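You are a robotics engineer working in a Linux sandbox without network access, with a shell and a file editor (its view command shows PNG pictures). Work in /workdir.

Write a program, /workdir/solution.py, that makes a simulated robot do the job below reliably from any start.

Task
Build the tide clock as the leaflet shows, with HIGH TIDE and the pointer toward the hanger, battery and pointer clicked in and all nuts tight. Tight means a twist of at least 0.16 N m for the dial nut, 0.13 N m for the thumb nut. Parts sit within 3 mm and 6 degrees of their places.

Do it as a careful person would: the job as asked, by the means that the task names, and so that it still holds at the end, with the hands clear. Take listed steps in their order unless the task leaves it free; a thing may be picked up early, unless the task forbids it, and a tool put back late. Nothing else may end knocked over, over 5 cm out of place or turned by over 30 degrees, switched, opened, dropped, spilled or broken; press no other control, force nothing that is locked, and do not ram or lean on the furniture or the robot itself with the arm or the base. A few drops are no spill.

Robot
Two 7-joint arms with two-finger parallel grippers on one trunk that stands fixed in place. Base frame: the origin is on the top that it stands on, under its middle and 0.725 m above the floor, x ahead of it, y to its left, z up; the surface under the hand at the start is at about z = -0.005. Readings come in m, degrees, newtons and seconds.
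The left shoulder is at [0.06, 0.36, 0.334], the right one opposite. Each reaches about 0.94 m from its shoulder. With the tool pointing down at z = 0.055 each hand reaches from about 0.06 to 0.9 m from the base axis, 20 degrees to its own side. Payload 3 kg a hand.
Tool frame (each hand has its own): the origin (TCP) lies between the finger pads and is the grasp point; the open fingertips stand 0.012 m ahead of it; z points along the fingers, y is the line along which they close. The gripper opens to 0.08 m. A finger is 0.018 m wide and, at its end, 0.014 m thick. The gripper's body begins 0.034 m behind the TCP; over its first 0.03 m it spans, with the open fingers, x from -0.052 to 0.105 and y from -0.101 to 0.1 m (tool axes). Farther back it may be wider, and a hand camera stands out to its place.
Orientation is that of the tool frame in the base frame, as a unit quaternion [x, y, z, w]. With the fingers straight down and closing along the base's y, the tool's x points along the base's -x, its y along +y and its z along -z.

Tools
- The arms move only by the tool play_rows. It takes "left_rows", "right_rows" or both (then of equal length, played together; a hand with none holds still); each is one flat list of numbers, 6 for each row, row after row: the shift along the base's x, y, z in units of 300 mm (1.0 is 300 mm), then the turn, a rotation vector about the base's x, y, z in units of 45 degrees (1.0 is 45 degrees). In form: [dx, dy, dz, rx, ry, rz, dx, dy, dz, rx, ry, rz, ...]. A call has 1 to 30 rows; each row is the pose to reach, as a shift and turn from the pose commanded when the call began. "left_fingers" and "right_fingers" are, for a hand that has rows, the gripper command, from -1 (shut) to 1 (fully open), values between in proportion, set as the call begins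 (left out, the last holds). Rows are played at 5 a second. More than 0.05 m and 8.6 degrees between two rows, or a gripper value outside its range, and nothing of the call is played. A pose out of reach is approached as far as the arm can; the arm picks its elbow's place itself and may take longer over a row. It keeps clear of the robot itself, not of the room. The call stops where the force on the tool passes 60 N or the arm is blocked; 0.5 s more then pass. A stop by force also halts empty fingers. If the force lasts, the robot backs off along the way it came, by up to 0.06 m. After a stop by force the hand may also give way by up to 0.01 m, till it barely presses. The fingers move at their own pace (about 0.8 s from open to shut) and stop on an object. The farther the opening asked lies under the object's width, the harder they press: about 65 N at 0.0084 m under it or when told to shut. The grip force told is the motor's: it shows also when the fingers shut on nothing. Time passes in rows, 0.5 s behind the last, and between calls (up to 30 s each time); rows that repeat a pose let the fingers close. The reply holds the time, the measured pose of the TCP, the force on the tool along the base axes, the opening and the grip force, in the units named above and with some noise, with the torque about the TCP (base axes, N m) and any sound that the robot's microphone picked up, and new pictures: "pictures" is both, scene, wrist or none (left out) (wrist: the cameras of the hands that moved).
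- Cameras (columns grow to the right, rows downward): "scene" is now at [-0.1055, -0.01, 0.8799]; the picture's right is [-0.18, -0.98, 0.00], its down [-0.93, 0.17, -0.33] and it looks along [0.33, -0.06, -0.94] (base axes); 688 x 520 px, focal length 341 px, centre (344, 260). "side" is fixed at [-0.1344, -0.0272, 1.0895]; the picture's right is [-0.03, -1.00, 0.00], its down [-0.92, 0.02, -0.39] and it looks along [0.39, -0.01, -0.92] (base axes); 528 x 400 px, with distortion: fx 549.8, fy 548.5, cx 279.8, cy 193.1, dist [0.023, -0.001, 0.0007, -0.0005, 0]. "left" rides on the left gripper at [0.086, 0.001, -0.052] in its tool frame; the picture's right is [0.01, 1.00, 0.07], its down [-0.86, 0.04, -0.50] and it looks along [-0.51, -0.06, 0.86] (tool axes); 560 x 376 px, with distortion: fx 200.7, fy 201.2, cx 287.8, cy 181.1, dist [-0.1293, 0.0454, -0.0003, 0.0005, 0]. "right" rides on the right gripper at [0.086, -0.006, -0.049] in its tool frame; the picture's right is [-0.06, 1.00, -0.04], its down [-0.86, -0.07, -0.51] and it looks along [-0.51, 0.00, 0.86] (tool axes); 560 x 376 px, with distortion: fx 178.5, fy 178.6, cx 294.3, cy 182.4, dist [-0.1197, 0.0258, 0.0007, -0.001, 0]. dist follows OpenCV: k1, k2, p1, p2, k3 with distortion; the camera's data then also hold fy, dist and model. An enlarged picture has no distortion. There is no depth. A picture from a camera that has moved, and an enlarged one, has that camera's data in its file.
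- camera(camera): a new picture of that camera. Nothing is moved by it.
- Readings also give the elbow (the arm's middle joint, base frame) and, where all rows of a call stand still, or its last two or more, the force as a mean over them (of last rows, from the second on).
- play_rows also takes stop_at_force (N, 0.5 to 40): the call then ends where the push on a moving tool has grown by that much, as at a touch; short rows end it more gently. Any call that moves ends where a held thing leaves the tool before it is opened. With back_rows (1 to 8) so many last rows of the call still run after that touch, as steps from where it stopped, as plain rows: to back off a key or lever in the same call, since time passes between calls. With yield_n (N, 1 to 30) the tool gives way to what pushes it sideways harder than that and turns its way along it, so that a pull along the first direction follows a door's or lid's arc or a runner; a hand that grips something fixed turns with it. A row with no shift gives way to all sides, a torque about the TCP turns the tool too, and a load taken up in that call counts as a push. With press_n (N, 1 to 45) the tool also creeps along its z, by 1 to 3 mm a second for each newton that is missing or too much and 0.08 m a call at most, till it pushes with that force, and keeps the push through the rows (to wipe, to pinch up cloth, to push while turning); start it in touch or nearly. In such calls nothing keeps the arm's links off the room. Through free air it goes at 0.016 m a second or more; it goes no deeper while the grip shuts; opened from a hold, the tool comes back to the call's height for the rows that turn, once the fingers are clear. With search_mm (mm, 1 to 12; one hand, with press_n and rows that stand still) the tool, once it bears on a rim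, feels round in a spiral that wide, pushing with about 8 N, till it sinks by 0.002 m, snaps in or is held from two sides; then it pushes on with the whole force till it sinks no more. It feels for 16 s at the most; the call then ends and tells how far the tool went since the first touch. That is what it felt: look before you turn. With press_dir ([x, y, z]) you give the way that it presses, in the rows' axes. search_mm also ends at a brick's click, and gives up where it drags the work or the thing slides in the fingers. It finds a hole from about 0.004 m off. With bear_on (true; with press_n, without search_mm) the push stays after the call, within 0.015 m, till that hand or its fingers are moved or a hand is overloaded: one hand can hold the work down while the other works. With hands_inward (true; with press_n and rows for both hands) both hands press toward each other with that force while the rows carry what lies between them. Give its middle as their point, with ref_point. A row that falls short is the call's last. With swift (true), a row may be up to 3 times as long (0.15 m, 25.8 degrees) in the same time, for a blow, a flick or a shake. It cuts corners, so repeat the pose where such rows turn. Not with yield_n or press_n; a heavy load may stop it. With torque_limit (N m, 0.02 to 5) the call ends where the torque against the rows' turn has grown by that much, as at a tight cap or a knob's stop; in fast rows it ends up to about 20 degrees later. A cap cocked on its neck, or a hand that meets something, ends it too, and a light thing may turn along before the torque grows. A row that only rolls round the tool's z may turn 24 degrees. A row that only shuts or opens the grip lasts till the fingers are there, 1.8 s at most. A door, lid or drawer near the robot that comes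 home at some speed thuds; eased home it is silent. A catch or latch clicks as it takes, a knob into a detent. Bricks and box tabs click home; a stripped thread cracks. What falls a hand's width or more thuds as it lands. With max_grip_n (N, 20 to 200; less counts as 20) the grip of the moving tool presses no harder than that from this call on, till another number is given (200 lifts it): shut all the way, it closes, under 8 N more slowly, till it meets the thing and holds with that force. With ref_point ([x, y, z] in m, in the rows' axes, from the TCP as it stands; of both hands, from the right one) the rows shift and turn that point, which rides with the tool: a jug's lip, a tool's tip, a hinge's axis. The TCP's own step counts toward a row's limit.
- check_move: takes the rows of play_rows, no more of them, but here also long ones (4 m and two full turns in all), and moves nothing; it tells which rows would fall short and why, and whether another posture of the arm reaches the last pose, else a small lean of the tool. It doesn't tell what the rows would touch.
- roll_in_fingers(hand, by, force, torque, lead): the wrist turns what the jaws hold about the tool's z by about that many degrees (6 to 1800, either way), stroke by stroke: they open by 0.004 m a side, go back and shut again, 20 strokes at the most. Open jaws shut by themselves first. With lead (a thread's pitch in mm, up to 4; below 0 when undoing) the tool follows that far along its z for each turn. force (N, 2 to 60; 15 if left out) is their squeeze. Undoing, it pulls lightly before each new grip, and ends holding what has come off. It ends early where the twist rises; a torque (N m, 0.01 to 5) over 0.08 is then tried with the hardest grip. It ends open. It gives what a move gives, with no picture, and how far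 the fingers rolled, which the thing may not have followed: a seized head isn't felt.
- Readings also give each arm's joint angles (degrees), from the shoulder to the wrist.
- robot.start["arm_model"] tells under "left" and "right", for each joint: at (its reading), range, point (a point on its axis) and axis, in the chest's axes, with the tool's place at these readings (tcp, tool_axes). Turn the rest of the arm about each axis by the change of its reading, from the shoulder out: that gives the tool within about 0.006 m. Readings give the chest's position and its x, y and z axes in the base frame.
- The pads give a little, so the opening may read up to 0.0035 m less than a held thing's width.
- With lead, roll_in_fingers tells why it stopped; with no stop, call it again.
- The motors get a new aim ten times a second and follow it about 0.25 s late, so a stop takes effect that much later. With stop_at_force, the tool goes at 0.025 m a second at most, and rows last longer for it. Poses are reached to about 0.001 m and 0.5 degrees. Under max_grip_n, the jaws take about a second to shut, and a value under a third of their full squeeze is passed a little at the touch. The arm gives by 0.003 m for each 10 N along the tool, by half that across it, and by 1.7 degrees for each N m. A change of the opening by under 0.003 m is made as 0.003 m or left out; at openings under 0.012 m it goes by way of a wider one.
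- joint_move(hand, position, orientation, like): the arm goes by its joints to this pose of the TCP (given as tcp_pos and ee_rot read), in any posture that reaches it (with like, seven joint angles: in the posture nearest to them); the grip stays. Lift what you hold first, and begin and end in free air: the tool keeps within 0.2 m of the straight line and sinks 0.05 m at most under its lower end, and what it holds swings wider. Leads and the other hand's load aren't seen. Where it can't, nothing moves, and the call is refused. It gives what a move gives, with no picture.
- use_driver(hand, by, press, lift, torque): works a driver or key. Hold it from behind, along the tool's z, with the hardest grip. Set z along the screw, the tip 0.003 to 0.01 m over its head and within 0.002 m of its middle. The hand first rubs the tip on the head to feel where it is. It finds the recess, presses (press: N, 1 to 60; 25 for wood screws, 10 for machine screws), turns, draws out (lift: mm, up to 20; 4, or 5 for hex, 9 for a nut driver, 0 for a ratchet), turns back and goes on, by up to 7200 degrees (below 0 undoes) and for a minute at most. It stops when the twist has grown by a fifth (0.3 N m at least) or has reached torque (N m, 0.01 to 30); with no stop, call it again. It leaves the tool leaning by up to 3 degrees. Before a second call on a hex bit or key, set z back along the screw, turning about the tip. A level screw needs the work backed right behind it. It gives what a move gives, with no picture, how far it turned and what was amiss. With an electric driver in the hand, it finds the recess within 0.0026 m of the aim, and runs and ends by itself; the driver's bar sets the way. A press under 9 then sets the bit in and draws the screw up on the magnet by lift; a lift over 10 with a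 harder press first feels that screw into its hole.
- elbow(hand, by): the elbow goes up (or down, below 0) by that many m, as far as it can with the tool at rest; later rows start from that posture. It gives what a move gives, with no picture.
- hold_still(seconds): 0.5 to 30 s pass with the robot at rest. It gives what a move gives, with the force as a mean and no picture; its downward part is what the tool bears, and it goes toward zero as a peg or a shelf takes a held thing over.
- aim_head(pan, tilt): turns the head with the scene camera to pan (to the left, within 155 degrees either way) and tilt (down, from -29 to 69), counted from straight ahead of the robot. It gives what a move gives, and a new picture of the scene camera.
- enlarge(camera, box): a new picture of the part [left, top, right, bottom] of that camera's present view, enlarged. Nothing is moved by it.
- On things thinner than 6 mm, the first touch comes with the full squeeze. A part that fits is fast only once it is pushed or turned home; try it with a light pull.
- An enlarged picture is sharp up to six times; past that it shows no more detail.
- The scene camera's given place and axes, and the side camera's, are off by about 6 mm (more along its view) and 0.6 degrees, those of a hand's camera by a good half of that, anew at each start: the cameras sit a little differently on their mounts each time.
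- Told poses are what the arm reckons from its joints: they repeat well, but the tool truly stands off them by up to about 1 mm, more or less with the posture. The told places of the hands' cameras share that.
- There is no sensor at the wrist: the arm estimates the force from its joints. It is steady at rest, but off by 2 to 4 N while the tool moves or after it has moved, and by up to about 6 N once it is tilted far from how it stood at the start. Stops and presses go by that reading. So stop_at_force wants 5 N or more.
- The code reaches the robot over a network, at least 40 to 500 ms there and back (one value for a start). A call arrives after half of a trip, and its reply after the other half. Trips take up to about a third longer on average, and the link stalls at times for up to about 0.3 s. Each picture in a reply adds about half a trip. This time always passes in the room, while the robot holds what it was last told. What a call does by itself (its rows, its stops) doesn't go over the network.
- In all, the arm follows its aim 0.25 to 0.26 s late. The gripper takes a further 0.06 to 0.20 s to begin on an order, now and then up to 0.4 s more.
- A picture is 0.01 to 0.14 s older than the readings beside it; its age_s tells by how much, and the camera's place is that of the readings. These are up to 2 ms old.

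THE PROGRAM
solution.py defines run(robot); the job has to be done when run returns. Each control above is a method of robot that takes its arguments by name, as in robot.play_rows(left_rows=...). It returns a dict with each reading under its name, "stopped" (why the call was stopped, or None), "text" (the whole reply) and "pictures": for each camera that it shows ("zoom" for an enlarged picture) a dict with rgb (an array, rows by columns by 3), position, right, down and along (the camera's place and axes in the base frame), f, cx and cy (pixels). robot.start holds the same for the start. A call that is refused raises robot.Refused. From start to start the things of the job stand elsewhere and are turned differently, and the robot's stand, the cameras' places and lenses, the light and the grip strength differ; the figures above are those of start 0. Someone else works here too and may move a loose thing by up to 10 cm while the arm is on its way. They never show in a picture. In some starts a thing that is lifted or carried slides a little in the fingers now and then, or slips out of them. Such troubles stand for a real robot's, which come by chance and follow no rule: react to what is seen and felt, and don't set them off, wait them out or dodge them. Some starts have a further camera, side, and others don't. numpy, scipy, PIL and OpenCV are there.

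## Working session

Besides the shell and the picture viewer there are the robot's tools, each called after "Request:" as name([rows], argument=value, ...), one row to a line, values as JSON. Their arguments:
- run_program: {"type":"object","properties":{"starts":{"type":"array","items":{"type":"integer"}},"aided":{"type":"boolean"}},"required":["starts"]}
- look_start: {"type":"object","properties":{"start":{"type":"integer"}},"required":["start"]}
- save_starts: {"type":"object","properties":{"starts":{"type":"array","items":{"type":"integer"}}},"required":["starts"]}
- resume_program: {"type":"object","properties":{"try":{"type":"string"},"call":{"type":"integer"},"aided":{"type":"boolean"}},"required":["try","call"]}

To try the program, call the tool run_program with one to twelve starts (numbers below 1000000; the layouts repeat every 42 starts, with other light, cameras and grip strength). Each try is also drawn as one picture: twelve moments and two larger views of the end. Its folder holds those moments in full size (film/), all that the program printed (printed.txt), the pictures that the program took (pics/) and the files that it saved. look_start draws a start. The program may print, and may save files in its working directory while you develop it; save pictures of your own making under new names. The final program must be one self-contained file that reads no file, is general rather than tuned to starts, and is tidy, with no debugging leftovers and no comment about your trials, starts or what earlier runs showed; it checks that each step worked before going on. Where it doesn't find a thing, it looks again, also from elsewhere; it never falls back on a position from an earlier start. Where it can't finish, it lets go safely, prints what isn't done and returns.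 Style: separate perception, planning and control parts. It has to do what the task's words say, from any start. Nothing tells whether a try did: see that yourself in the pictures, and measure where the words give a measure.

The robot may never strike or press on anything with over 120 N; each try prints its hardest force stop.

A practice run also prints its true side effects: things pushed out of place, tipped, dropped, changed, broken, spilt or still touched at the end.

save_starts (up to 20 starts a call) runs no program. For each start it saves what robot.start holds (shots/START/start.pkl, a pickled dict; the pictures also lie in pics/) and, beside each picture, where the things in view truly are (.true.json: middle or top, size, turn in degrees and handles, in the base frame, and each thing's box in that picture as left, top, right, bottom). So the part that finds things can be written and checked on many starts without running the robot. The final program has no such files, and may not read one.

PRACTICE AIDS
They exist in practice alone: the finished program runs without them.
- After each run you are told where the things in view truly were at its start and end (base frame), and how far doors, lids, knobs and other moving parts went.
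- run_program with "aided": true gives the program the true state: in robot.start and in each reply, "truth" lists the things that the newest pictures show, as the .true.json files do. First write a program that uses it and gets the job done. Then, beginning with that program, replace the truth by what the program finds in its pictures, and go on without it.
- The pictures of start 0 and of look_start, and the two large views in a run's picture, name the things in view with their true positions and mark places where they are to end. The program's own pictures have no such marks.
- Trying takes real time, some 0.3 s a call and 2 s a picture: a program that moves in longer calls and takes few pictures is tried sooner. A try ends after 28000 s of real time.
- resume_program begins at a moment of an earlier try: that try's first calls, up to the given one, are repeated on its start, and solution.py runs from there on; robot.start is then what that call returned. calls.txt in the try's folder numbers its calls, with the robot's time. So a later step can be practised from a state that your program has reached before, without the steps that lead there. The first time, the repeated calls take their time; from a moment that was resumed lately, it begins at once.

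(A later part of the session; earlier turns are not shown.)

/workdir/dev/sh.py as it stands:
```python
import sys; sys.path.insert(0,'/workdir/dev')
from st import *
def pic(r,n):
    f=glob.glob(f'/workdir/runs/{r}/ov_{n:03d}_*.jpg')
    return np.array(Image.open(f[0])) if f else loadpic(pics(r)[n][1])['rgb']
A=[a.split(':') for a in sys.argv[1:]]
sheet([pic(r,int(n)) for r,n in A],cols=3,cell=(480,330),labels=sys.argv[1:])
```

View /tmp/m1.png

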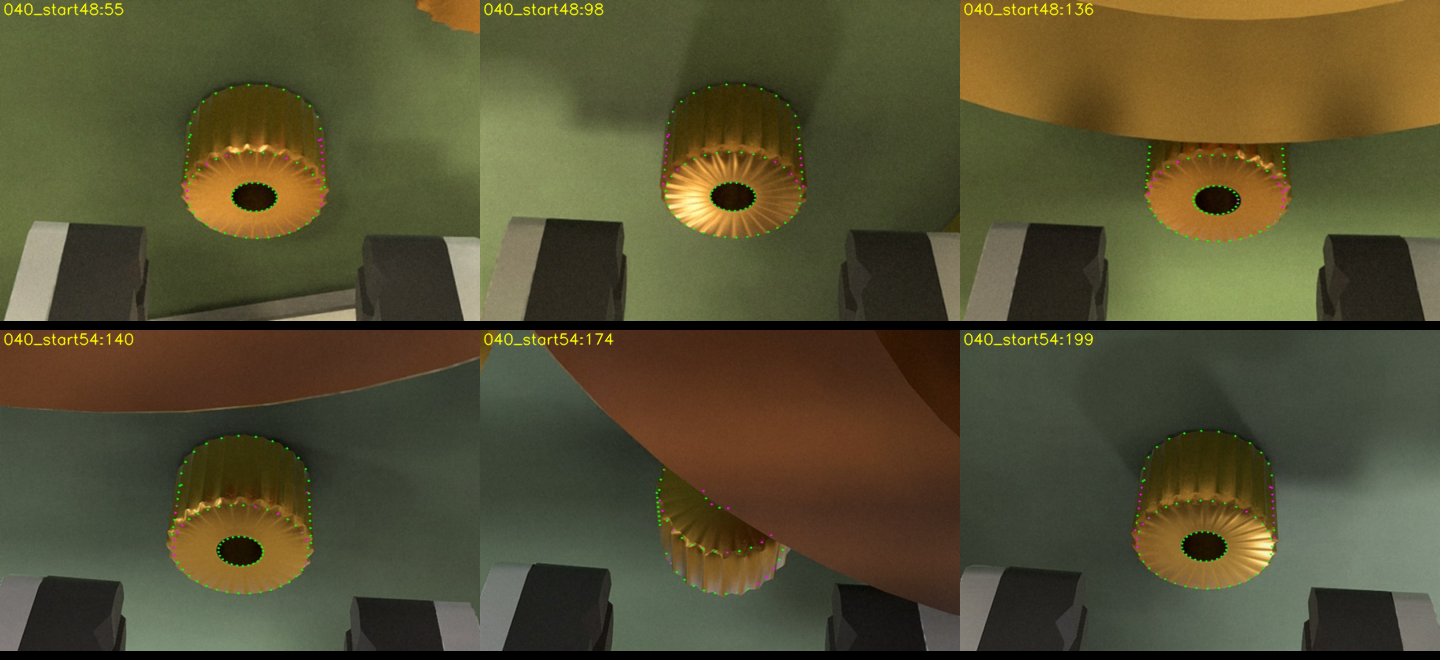

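Request:
run_program(starts=[44,47,48,49,53,54], aided=true)

```text
start 44: the program ran to its end; ended at 477 s after 335 calls; force stops 0; side effects: none; picture: runs/041_start44/film.png
truly, at the start (base frame, m): wooden clock case middle [0.404, -0.071, 0.024], turned -134.0 degrees; clock movement middle [0.309, 0.097, 0.016], turned -59.0 degrees; tide dial middle [0.352, 0.239, -0.002], turned -94.0 degrees; porthole ring middle [0.431, -0.289, 0.001], turned 33.0 degrees; clock battery middle [0.165, 0.15, -0.001], turned -54.0 degrees; dial nut middle [0.309, -0.362, -0.004], turned -18.0 degrees; clock pointer middle [0.255, -0.187, -0.002], turned -139.0 degrees; thumb nut middle [0.249, 0.019, -0.002], turned -95.0 degrees; thumb nut middle [0.208, -0.102, -0.002], turned -155.0 degrees; leaflet middle [0.643, 0.037, 0.13], turned -82.0 degrees
truly, at the end (base frame, m): wooden clock case middle [0.404, -0.071, 0.024], turned -134.0 degrees; clock movement middle [0.309, 0.097, 0.016], turned -59.0 degrees; tide dial middle [0.352, 0.239, -0.002], turned -94.0 degrees; porthole ring middle [0.431, -0.289, 0.001], turned 33.0 degrees; clock battery middle [0.165, 0.15, -0.001], turned -54.0 degrees; dial nut middle [0.468, 0.068, -0.004], turned 6.0 degrees; clock pointer middle [0.268, -0.224, -0.002], turned 169.0 degrees; thumb nut middle [0.249, 0.019, -0.002], turned -95.0 degrees; thumb nut middle [0.208, -0.102, -0.002], turned -155.0 degrees
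[57] got dial nut [(0, [308, -361, 73])]
[62] Setback: dropped
[95] got dial nut [(180, [374, 134, 74])]
[98] Setback: dropped
[139] moved -60 [(90, [403, 115, 0])]
[157] got dial nut [(180, [150, -53, 73])]
[182] got pointer [(0, [255, -187, 76])]
[186] Setback: dropped
[221] got pointer [(0, [273, -210, 76])]
[225] Setback: dropped
[269] moved 60 [(88, [273, -215, -3])]
[300] moved 0.0 [(0, [537, 333, -2])]
[318] got pointer [(0, [250, -210, 75])]
[320] Setback: the left hand did not get through: stopped in row 9 (left hand): the held thing left the tool; the commanded pose is now the measured one

start 47: the program ran to its end; ended at 417 s after 287 calls; force stops 0; side effects: none; picture: runs/041_start47/film.png
truly, at the start (base frame, m): wooden clock case middle [0.21, 0.044, 0.025], turned 71.0 degrees; clock movement middle [0.164, 0.17, 0.016], turned 72.0 degrees; tide dial middle [0.422, 0.26, -0.001], turned 159.0 degrees; porthole ring middle [0.406, -0.212, 0.002], turned 27.0 degrees; clock battery middle [0.462, -0.081, 0.0], turned 141.0 degrees; dial nut middle [0.21, -0.278, -0.003], turned 88.0 degrees; clock pointer middle [0.273, 0.315, 0.005], turned 2.0 degrees; thumb nut middle [0.401, 0.092, -0.001], turned -126.0 degrees; thumb nut middle [0.348, 0.014, -0.001], turned -13.0 degrees; leaflet middle [0.642, -0.022, 0.119], turned -91.0 degrees
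truly, at the end (base frame, m): wooden clock case middle [0.21, 0.044, 0.025], turned 71.0 degrees; clock movement middle [0.164, 0.17, 0.016], turned 72.0 degrees; tide dial middle [0.422, 0.26, -0.001], turned 159.0 degrees; porthole ring middle [0.406, -0.212, 0.002], turned 27.0 degrees; clock battery middle [0.462, -0.081, 0.0], turned 141.0 degrees; dial nut middle [0.425, 0.007, -0.003], turned -82.0 degrees; clock pointer middle [0.566, -0.326, -0.001], turned -47.0 degrees; thumb nut middle [0.401, 0.092, -0.001], turned -126.0 degrees; thumb nut middle [0.348, 0.014, -0.001], turned -13.0 degrees; leaflet middle [0.642, -0.022, 0.119], turned -91.0 degrees
[59] got dial nut [(0, [210, -277, 73])]
[64] Setback: dropped
[95] got dial nut [(180, [390, 34, 74])]
[98] Setback: dropped
[130] got dial nut [(0, [350, 79, 73])]
[180] got pointer [(0, [273, 315, 75])]
[186] Setback: dropped
[228] moved -60 [(88, [532, -366, -2])]
[244] got pointer [(0, [496, 82, 75])]
[248] Setback: dropped
[279] got pointer [(0, [558, -331, 75])]

start 48: the program ran to its end; ended at 518 s after 389 calls; force stops 0; side effects: none; picture: runs/041_start48/film.png
truly, at the start (base frame, m): wooden clock case middle [0.363, 0.109, 0.025], turned -89.0 degrees; clock movement middle [0.217, 0.443, 0.016], turned -120.0 degrees; tide dial middle [0.462, 0.293, -0.002], turned 159.0 degrees; porthole ring middle [0.365, -0.148, 0.002], turned -168.0 degrees; clock battery middle [0.355, 0.302, -0.001], turned -74.0 degrees; dial nut middle [0.181, -0.193, -0.004], turned -162.0 degrees; clock pointer middle [0.221, -0.002, -0.001], turned 1.0 degrees; thumb nut middle [0.503, -0.013, -0.001], turned -8.0 degrees; thumb nut middle [0.48, 0.031, -0.001], turned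 86.0 degrees; leaflet middle [0.667, 0.083, 0.128], turned -100.0 degrees
truly, at the end (base frame, m): wooden clock case middle [0.363, 0.109, 0.025], turned -89.0 degrees; clock movement middle [0.217, 0.443, 0.016], turned -120.0 degrees; tide dial middle [0.462, 0.293, -0.002], turned 159.0 degrees; porthole ring middle [0.365, -0.148, 0.002], turned -168.0 degrees; clock battery middle [0.355, 0.302, -0.001], turned -74.0 degrees; dial nut middle [0.401, 0.012, 0.0], turned -173.0 degrees; clock pointer middle [0.205, -0.006, -0.005], turned -166.0 degrees; thumb nut middle [0.503, -0.013, -0.001], turned -8.0 degrees; thumb nut middle [0.48, 0.031, -0.001], turned 86.0 degrees
[51] got dial nut [(0, [181, -193, 75])]
[55] Setback: dropped
[74] Setback: no hand can get at the dial nut
[91] Setback: no hand can get at the dial nut
[254] Setback: the dial nut is nowhere to be seen
[254] FAILED dial nut
[275] got pointer [(0, [220, -1, 78])]
[279] Setback: dropped
[315] got pointer [(0, [185, 50, 78])]
[320] Setback: dropped
[350] Setback: the pointer is no longer under the hand
[381] got pointer [(133, [201, 25, 74])]

start 49: the program ran to its end; ended at 532 s after 420 calls; force stops 0; side effects: none; picture: runs/041_start49/film.png
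truly, at the start (base frame, m): wooden clock case middle [0.227, 0.098, 0.028], turned -17.0 degrees; clock movement middle [0.382, 0.119, 0.018], turned -26.0 degrees; tide dial middle [0.516, 0.277, -0.001], turned 101.0 degrees; porthole ring middle [0.413, -0.146, 0.002], turned -169.0 degrees; clock battery middle [0.349, 0.283, 0.0], turned -94.0 degrees; dial nut middle [0.424, 0.023, -0.003], turned 74.0 degrees; clock pointer middle [0.186, -0.186, -0.001], turned -29.0 degrees; thumb nut middle [0.379, -0.26, -0.001], turned -92.0 degrees; thumb nut middle [0.495, -0.002, -0.001], turned 161.0 degrees; leaflet middle [0.676, -0.004, 0.123], turned -100.0 degrees
truly, at the end (base frame, m): wooden clock case middle [0.227, 0.098, 0.028], turned -17.0 degrees; clock movement middle [0.382, 0.119, 0.018], turned -26.0 degrees; tide dial middle [0.516, 0.277, -0.001], turned 101.0 degrees; porthole ring middle [0.413, -0.146, 0.002], turned -169.0 degrees; clock battery middle [0.349, 0.283, 0.0], turned -94.0 degrees; dial nut middle [0.396, 0.003, -0.003], turned -38.0 degrees; clock pointer middle [0.116, -0.069, -0.004], turned -117.0 degrees; thumb nut middle [0.379, -0.26, -0.001], turned -92.0 degrees; thumb nut middle [0.495, -0.002, -0.001], turned 161.0 degrees
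[57] got dial nut [(0, [424, 23, 80])]
[63] Setback: dropped
[96] got dial nut [(0, [385, -53, 80])]
[101] Setback: dropped
[179] moved -60 [(90, [372, -16, 1])]
[206] got dial nut [(0, [464, 64, 79])]
[237] got pointer [(0, [186, -185, 83])]
[242] Setback: dropped
[295] Setback: the fingers met something above the pointer
[353] Setback: the pointer is no longer under the hand
[417] Setback: the fingers met something above the pointer
[417] FAILED pointer

start 53: the program ran to its end; ended at 506 s after 328 calls; force stops 0; side effects: none; picture: runs/041_start53/film.png
truly, at the start (base frame, m): wooden clock case middle [0.377, -0.006, 0.026], turned 91.0 degrees; clock movement middle [0.181, 0.13, 0.016], turned 58.0 degrees; tide dial middle [0.391, -0.227, -0.003], turned 88.0 degrees; porthole ring middle [0.492, 0.249, 0.001], turned 8.0 degrees; clock battery middle [0.256, -0.221, -0.002], turned -36.0 degrees; dial nut middle [0.36, -0.505, -0.005], turned 30.0 degrees; clock pointer middle [0.347, 0.177, -0.003], turned -174.0 degrees; thumb nut middle [0.265, -0.391, -0.003], turned 23.0 degrees; thumb nut middle [0.531, -0.356, -0.003], turned -68.0 degrees; leaflet middle [0.65, -0.086, 0.128], turned -91.0 degrees
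truly, at the end (base frame, m): wooden clock case middle [0.377, -0.006, 0.026], turned 91.0 degrees; clock movement middle [0.181, 0.13, 0.016], turned 58.0 degrees; tide dial middle [0.391, -0.227, -0.003], turned 88.0 degrees; porthole ring middle [0.492, 0.249, 0.001], turned 8.0 degrees; clock battery middle [0.256, -0.221, -0.002], turned -36.0 degrees; dial nut middle [0.277, -0.086, -0.005], turned 115.0 degrees; clock pointer middle [0.158, -0.158, -0.003], turned -169.0 degrees; thumb nut middle [0.265, -0.391, -0.003], turned 23.0 degrees; thumb nut middle [0.531, -0.356, -0.003], turned -68.0 degrees
[56] got dial nut [(0, [360, -505, 78])]
[61] Setback: dropped
[133] moved -60 [(90, [226, 74, -1])]
[152] got dial nut [(180, [272, -94, 78])]
[156] Setback: dropped
[189] got dial nut [(0, [266, -52, 79])]
[214] got pointer [(0, [347, 177, 81])]
[219] Setback: dropped
[247] Setback: the pointer is no longer under the hand
[280] got pointer [(0, [247, -153, 81])]
[285] Setback: dropped
[319] got pointer [(0, [126, -115, 82])]

start 54: the program ran to its end; ended at 561 s after 306 calls; force stops 0; side effects: none; picture: runs/041_start54/film.png
truly, at the start (base frame, m): wooden clock case middle [0.401, 0.068, 0.027], turned -123.0 degrees; clock movement middle [0.207, -0.089, 0.018], turned 54.0 degrees; tide dial middle [0.448, -0.334, 0.0], turned -164.0 degrees; porthole ring middle [0.415, 0.32, 0.003], turned 178.0 degrees; clock battery middle [0.201, 0.198, 0.001], turned -103.0 degrees; dial nut middle [0.182, -0.223, -0.002], turned 108.0 degrees; clock pointer middle [0.263, -0.399, 0.0], turned -147.0 degrees; thumb nut middle [0.457, -0.148, 0.0], turned -17.0 degrees; thumb nut middle [0.276, -0.257, 0.0], turned 126.0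 degrees; leaflet middle [0.646, 0.01, 0.134], turned -90.0 degrees
truly, at the end (base frame, m): wooden clock case middle [0.4, 0.069, 0.027], turned -123.0 degrees; clock movement middle [0.137, -0.046, 0.018], turned 53.0 degrees; tide dial middle [0.448, -0.334, 0.0], turned -164.0 degrees; porthole ring middle [0.415, 0.32, 0.003], turned 178.0 degrees; clock battery middle [0.201, 0.198, 0.001], turned -103.0 degrees; dial nut middle [0.474, -0.004, 0.002], turned 139.0 degrees; clock pointer middle [0.313, -0.102, 0.0], turned -152.0 degrees; thumb nut middle [0.457, -0.148, 0.0], turned -17.0 degrees; thumb nut middle [0.276, -0.257, 0.0], turned 126.0 degrees; leaflet middle [0.646, 0.01, 0.134], turned -90.0 degrees
[54] got dial nut [(0, [182, -223, 76])]
[58] Setback: dropped
[117] Setback: no hand can get at the dial nut
[155] Setback: the fingers met something above the dial nut
[195] Setback: the right hand was stopped on its way up: stopped in row 4 (right hand): the held thing left the tool; the commanded pose is now the measured one
[195] FAILED dial nut
[222] got pointer [(0, [263, -399, 79])]
[226] Setback: dropped
[260] got pointer [(0, [311, -97, 79])]
[264] Setback: dropped
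[298] got pointer [(0, [311, -98, 78])]
```

```bash
cd /workdir; F='seen [crmbt]\|seen dial \[\|study\|choose\|free_hands\|survey\|find_again True case'; ./lg 041_start48 55 110 | grep -v "$F" | grep -v "seen poi" | cut -c1-130; echo; ./lg 041_start48 320 381 | grep -v "$F"| cut -c1-140; echo; ./lg 041_start49 242 417 | grep -v "$F" | grep -v "seen dial"| cut -c1-140; echo; ./lg 041_start54 58 195 | grep -v "$F" | grep -v "seen poi"| cut -c1-140
```

```text
 55   82 PRINT Setback: dropped
 69   91   seen dial nut [399.9 12.7 -8.0] yaw0.0 sc0.53 ERR[-1.1 0.7 3.0] truetilt90
 74  113   find_again True dial nut* [401.0 11.1 -8.0] yaw96.8 sc0.85 ERR[0.0 -0.9 3.0] truetilt90
 74  113 PRINT Setback: no hand can get at the dial nut
 88  122   seen dial nut* [400.4 11.0 -8.0] yaw97.2 sc0.70 ERR[-0.6 -1.0 3.0] truetilt90
 91  144   find_again True dial nut* [401.7 11.1 -8.0] yaw96.9 sc0.84 ERR[0.7 -0.9 3.0] truetilt90
 91  144 PRINT Setback: no hand can get at the dial nut
105  152 >> search_table dial nut  real278
105  152 >> calibrate   real278

320  424 PRINT Setback: dropped
334  432   seen pointer [199.7 7.3 -7.7] yaw-14.4 sc0.70 ERR[-6.3 -33.6 12.3] y-173.4 truetilt134
344  458   find_again True pointer [201.2 7.8 -7.7] yaw-10.6 sc0.71 ERR[-4.9 -33.1 12.3] y-169.6 truetilt134
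346  458   move right clock [0 0 4] 270 pitch 0.0 cost0.08
346  458 TRUE pointer [(134, [200, 25, -5])]
346  458 >> take  pointer   real611
350  464   triangulate pointer [201.1 7.8 -7.9] yaw-10.7 d [-0.1 -0.0 -0.2] sc0.35 n261 ERR[-5.0 -33.1 12.1] y-169.7 truetilt134
350  464   triangulate pointer [201.1 7.8 -7.9] yaw-10.7 d [0.0 -0.0 0.0] sc0.27 n117 ERR[-4.9 -33.1 12.1] y-169.7 truetilt134
350  464 PRINT Setback: the pointer is no longer under the hand
364  473   seen pointer [199.7 7.3 -7.7] yaw-14.3 sc0.70 ERR[-6.3 -33.5 12.3] y-173.3 truetilt134
364  473   seen dial nut* [399.4 12.0 -7.7] yaw94.3 sc0.61 ERR[-1.6 -0.0 3.3] truetilt90
370  495   find_again True pointer [200.4 7.7 -7.7] yaw-11.3 sc0.67 ERR[-5.7 -33.2 12.3] y-170.3 truetilt134
372  495   move left clock [0 0 4] 90 pitch 0.0 cost0.12
372  495 TRUE pointer [(134, [200, 25, -5])]
372  495 >> take  pointer   real659
376  500   triangulate pointer [199.4 7.9 -7.5] yaw-12.8 d [-1.0 0.3 0.2] sc0.42 n258 ERR[-6.7 -32.9 12.5] y-171.8 truetilt134
376  500   triangulate pointer [199.4 7.9 -7.5] yaw-12.8 d [-0.0 -0.0 0.0] sc0.58 n117 ERR[-6.7 -32.9 12.5] y-171.8 truetilt134
381  505 PRINT got pointer [(133, [201, 25, 74])]
381  505 >> set_down   real669

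242  335 PRINT Setback: dropped
257  346   seen pointer [143.8 -79.6 -7.6] yaw64.6 sc0.76 ERR[34.2 -14.6 12.4] y-179.4 truetilt167
274  371   find_again True pointer [140.6 -79.7 -1.1] yaw64.3 sc0.83 ERR[31.0 -14.7 18.9] y-179.7 truetilt167
288  380   move left table [0. 0. 4.] 30 pitch 0 cost0.00
288  380 TRUE pointer [(167, [126, -73, -4])]
288  380 >> take  pointer   real530
292  389   triangulate pointer [140.8 -79.8 -2.4] yaw64.3 d [0.2 -0.1 -1.2] sc0.53 n253 ERR[31.2 -14.8 17.6] y-179.7 truetilt167
292  389   triangulate pointer [140.9 -79.8 -2.4] yaw64.3 d [0.1 0.0 0.0] sc0.37 n113 ERR[31.3 -14.8 17.6] y-179.7 truetilt167
295  393 PRINT Setback: the fingers met something above the pointer
310  404   seen pointer [137.9 -77.2 -1.1] yaw64.3 sc0.75 ERR[32.1 -14.5 18.9] y-178.7 truetilt167
319  427   find_again True pointer [137.0 -78.3 -1.1] yaw64.7 sc0.78 ERR[31.3 -15.6 18.9] y-178.3 truetilt167
335  441   find_again True pointer [136.3 -77.9 -1.1] yaw64.2 sc0.83 ERR[30.6 -15.1 18.9] y-178.8 truetilt167
349  450   move left table [0. 0. 4.] 30 pitch 0 cost0.00
349  450 TRUE pointer [(167, [122, -71, -4])]
349  450 >> take  pointer   real614
353  460   triangulate pointer [136.5 -77.9 -2.2] yaw64.2 d [0.1 -0.0 -1.0] sc0.51 n255 ERR[30.7 -15.2 17.8] y-178.8 truetilt167
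353  460   triangulate pointer [136.5 -77.9 -2.2] yaw64.2 d [0.1 0.0 0.0] sc0.29 n114 ERR[30.8 -15.2 17.8] y-178.8 truetilt167
353  460 PRINT Setback: the pointer is no longer under the hand
368  470   seen pointer [139.5 -77.8 -7.6] yaw64.3 sc0.75 ERR[33.7 -15.1 12.4] y-178.7 truetilt167
380  493   find_again True pointer [137.0 -78.0 -1.1] yaw64.7 sc0.78 ERR[31.3 -15.3 18.9] y-178.3 truetilt167
396  507   find_again True pointer [136.6 -77.9 -1.1] yaw64.1 sc0.83 ERR[30.8 -15.2 18.9] y-178.9 truetilt167
410  515   move left table [0. 0. 4.] 30 pitch 0 cost0.00
410  515 TRUE pointer [(167, [122, -71, -4])]
410  515 >> take  pointer   real689
414  524   triangulate pointer [136.8 -77.9 -2.5] yaw64.2 d [0.2 -0.1 -1.3] sc0.54 n255 ERR[31.0 -15.2 17.5] y-178.8 truetilt167
414  524   triangulate pointer [136.9 -77.9 -2.5] yaw64.2 d [0.1 0.0 0.0] sc0.37 n114 ERR[31.1 -15.2 17.5] y-178.8 truetilt167
417  528 PRINT Setback: the fingers met something above the pointer
417  528 PRINT FAILED pointer

 58  115 PRINT Setback: dropped
 76  129   seen dial nut [470.9 -2.1 -6.1] yaw0.0 sc0.85 no-truth
 83  162   find_again True dial nut [474.4 -3.5 -6.1] yaw0.0 sc0.87 no-truth
 90  177 >> calibrate   real240
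111  221   calib right [0.6 -0.2 -6.7] [-0.2  -0.34  0.21] size0.9938 level-6.5 ['0.84', '0.82', '0.80', '0.80', '0.86', '0.84', '0.81', '0.
117  228   find_again True dial nut [473.7 -3.7 -6.5] yaw0.0 sc0.87 no-truth
117  228 PRINT Setback: no hand can get at the dial nut
135  246   seen dial nut [470.9 -1.8 -6.5] yaw0.0 sc0.74 no-truth
139  275   find_again True dial nut [473.5 -3.8 -6.5] yaw0.0 sc0.88 no-truth
146  289   find_again True dial nut [473.6 -3.6 -6.5] yaw0.0 sc0.83 no-truth
148  289   move right table [0.  0.  2.5] 315 pitch 20 cost2.07
148  289 TRUE dial nut []
148  289 >> take  dial nut   real378
152  298   triangulate dial nut [473.7 -3.2 -6.0] yaw0.0 d [0.1 0.4 0.5] sc0.63 n179 no-truth
152  298   triangulate dial nut [473.7 -3.2 -6.0] yaw0.0 d [0.0 0.0 0.0] sc0.82 n90 no-truth
155  303 PRINT Setback: the fingers met something above the dial nut
173  319   seen dial nut [470.9 -2.0 -6.5] yaw0.0 sc0.73 no-truth
177  348   find_again True dial nut [473.6 -3.7 -6.5] yaw0.0 sc0.87 no-truth
184  361   find_again True dial nut [473.7 -3.6 -6.5] yaw0.0 sc0.86 no-truth
186  361   move right table [0.  0.  2.5] 315 pitch 20 cost2.03
186  361 TRUE dial nut []
186  361 >> take  dial nut   real463
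190  370   triangulate dial nut [473.9 -3.5 -5.7] yaw0.0 d [0.1 0.1 0.8] sc0.66 n179 no-truth
190  370   triangulate dial nut [473.9 -3.4 -5.7] yaw0.0 d [0.0 0.1 0.0] sc0.82 n90 no-truth
195  378 PRINT Setback: the right hand was stopped on its way up: stopped in row 4 (right hand): the held thing left the tool; the commanded
195  378 PRINT FAILED dial nut
```

```bash
cd /workdir; python dev/sh.py 041_start48:74 041_start48:344 041_start48:350 041_start48:376 041_start49:274 041_start49:292 041_start54:146 041_start54:152 041_start53:247; ./lf 041_start54 152 156;  ./lf 041_start54 190 195; ./lg 041_start48 91 254 | grep "seen dial nut\|find_again.*nut" | head
```

```text
152  298   triangulate dial nut [473.7 -3.2 -6.0] yaw0.0 d [0.1 0.4 0.5] sc0.63 n179 no-truth
152  298   triangulate dial nut [473.7 -3.2 -6.0] yaw0.0 d [0.0 0.0 0.0] sc0.82 n90 no-truth
153  300   . r 1 [475.1 -5.3 26.1] F [0.8 -0.9 1.2] Tz 0.24 w25.9 
154  302   . r 7 [476.0 -5.3 12.1] F [1.8 0.6 5.0] Tz 0.21 w25.9 
155  303   . r 1 [476.1 -5.3 11.4] F [1.9 -0.2 5.7] Tz 0.24 w25.9 
155  303 PRINT Setback: the fingers met something above the dial nut
155  303 >> free_hands  real387
156  305   . r 1 [476.2 -5.3 11.4] F [1.0 1.8 2.9] Tz 0.26 w25.9 
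190  370   triangulate dial nut [473.9 -3.5 -5.7] yaw0.0 d [0.1 0.1 0.8] sc0.66 n179 no-truth
190  370   triangulate dial nut [473.9 -3.4 -5.7] yaw0.0 d [0.0 0.1 0.0] sc0.82 n90 no-truth
191  372   . r 1 [475.2 -5.3 26.0] F [0.8 -2.1 2.8] Tz 0.23 w25.9 
192  374   . r 7 [475.2 -5.5 12.0] F [0.3 -2.9 4.5] Tz 0.19 w26.2 
193  376   . r 1 [476.0 -5.1 11.1] F [1.5 -2.9 6.5] Tz 0.16 w26.2 
194  377   . r 1 [475.4 -5.3 11.2] F [1.2 -3.4 5.6] Tz 0.19 w16.3 
195  378   . r 4 [475.1 -4.6 72.7] F [1.9 -2.5 0.8] Tz 0.07 w0.0 stopped in row 4 (right hand): the held thing left the tool
195  378 PRINT Setback: the right hand was stopped on its way up: stopped in row 4 (right hand): the held thing left the tool
195  378 PRINT FAILED dial nut
195  378 >> free_hands  real475
 91  144   find_again True dial nut* [401.7 11.1 -8.0] yaw96.9 sc0.84 ERR[0.7 -0.9 3.0] truetilt90
```

View /tmp/m1.png

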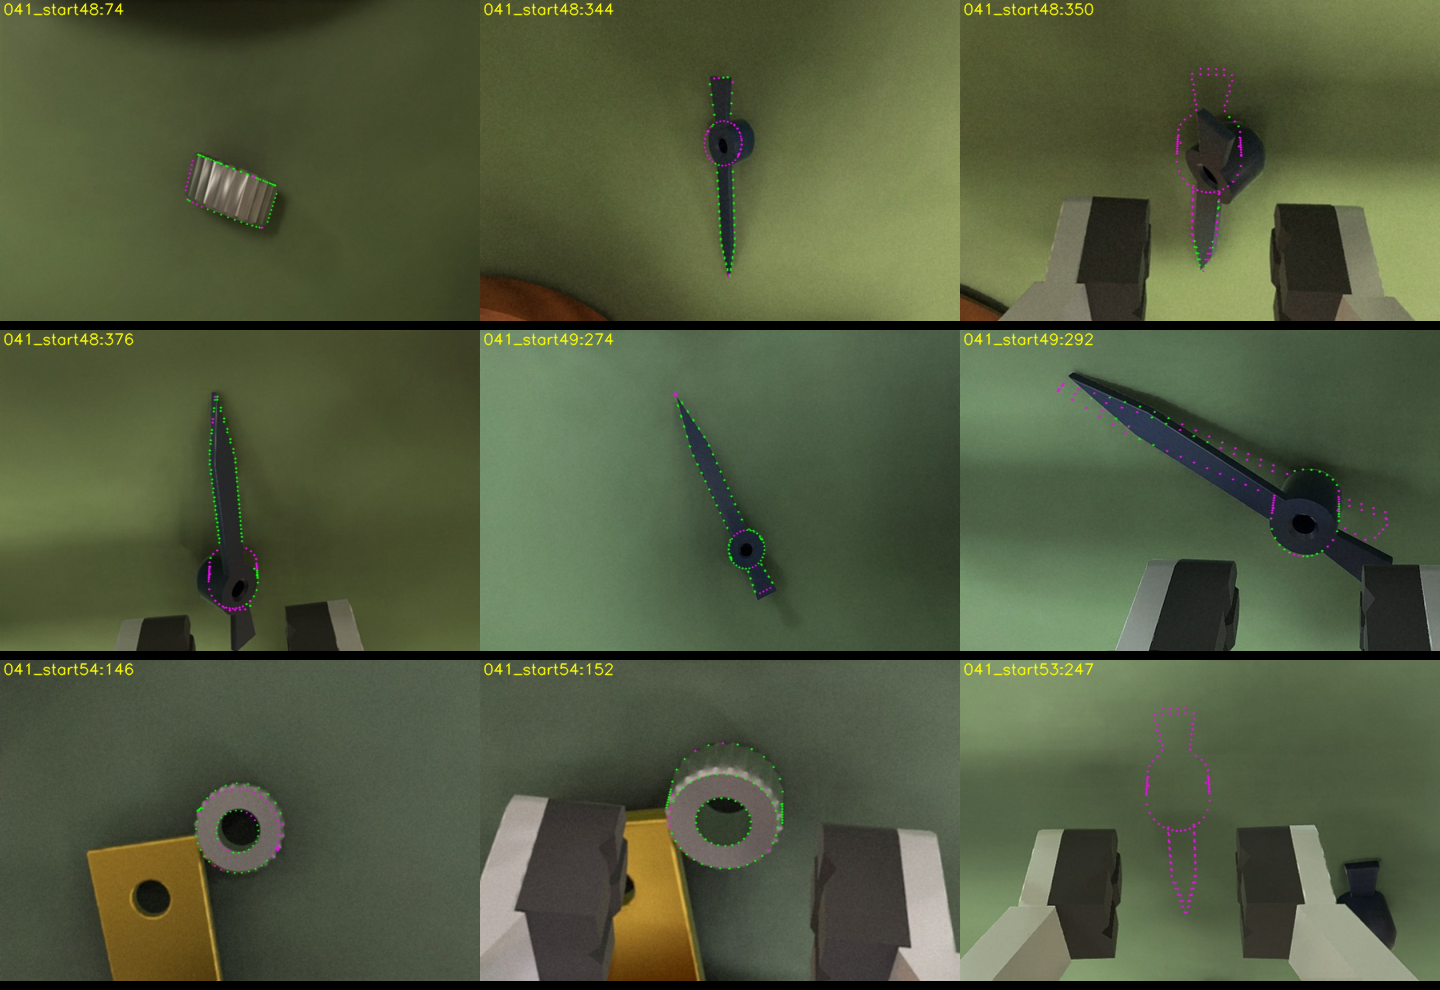

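```bash
cd /workdir; ./lg 041_start54 0 195 | grep "seen case\|calib " | cut -c1-150; grep -h "seen case" runs/03[68]_*/log.txt runs/04[01]_*/log.txt | awk '{print $NF, $(NF-4)}' | grep -v "y-\?[01]\.[0-9] " | sort | uniq -c | head -20; sed -n 1,184p src/b_shape.py | grep -n "def \|class " ; sed -n '/def distance/,/return/p' src/b_shape.py
```

```text
 17   13   seen case [379.6 71.5 -5.0] yaw-123.3 sc0.64 ERR[-4.4 -7.5 1.0] y-0.3
 37   81   calib left [-0.4 -3.8 1.7] [-0.09  0.08 -0.47] size0.9900 level-6.1 ['0.89', '0.88', '0.87', '0.88', '0.88', '0.89', '0.89', '0.89'] ERR[0.
 76  129   seen case [381.3 80.7 -6.1] yaw-123.1 sc0.77 no-truth
111  221   calib right [0.6 -0.2 -6.7] [-0.2  -0.34  0.21] size0.9938 level-6.5 ['0.84', '0.82', '0.80', '0.80', '0.86', '0.84', '0.81', '0.80'] no-tr
135  246   seen case [380.8 80.9 -6.5] yaw-123.0 sc0.71 no-truth
173  319   seen case [380.5 80.9 -6.5] yaw-123.2 sc0.72 no-truth
      1 no-truth 80.7
      2 no-truth 80.9
      1 y-106.5 sc0.61
      1 y-175.9 sc0.62
      2 y91.9 sc0.62
      2 y92.0 sc0.62
      1 y92.1 sc0.62
5:def around(radius, z, count=12):
10:def lattice(xs, ys, zs):
14:class Shape:
20:    def __init__(self):
29:    def _add(self, points, tangents, offset, telling):
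36:    def circle(self, radius, z, count, at=(0, 0), telling=False):
39:    def hoop(self, radius, centre, count):
44:    def line(self, a, b, count, offset=0.0, telling=False):
48:    def rod(self, a, b, radius, count, telling=False):
52:    def ball(self, radius, z, count):
56:    def tube(self, inner, outer, low, high, at=(0, 0)):
60:    def box(self, corner, opposite):
64:    def barrel(self, radius, low, high, z):
70:    def paint(self, colour, *points):
75:    def join(self, other, offset=(0, 0, 0), yaw=0.0):
82:    def outline(self, eye):
86:    def radius(self):
91:    def height(self):
95:    def chunks(self):
103:    def distance(self, points, horizon):
118:    def hides(self, points, eye):
140:class Body:
146:    def to_room(self, points):
149:    def to_drawing(self, points):
152:    def distance(self, points, horizon=0.04):
156:    def edges(self):
160:    def radius(self):
164:    def top(self):
167:    def at(self, pose):
170:    def nudged(self, step, pivot=None):
175:    def swung(self, angle, pivot=None, axis=UP):
178:    def shifted(self, offset):
181:    def at_height(self, z):
    def distance(self, points, horizon):
        """A lower bound of each point's distance from the solids, below 0 inside; rough beyond the horizon."""
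        result = np.maximum(np.hypot(points[..., 0], points[..., 1]) - self.radius, points[..., 2] - self.height)
        near = result < horizon
        if near.any():
            x, y, z = points[near].T
            gaps = []
            for a, b, inner, outer, low, high in self.tubes:
                r = np.hypot(x - a, y - b)
                gaps.append(np.max([r - outer, inner - r if inner else r - outer, low - z, z - high], axis=0))
            for low, high in self.boxes:
                gaps.append(np.max([low[0] - x, x - high[0], low[1] - y, y - high[1], low[2] - z, z - high[2]], axis=0))
            result[near] = np.min(gaps, axis=0)
        return result
    def distance(self, points, horizon=0.04):
        return self.shape.distance(self.to_drawing(points), horizon / MM) * (self.size * MM)
```

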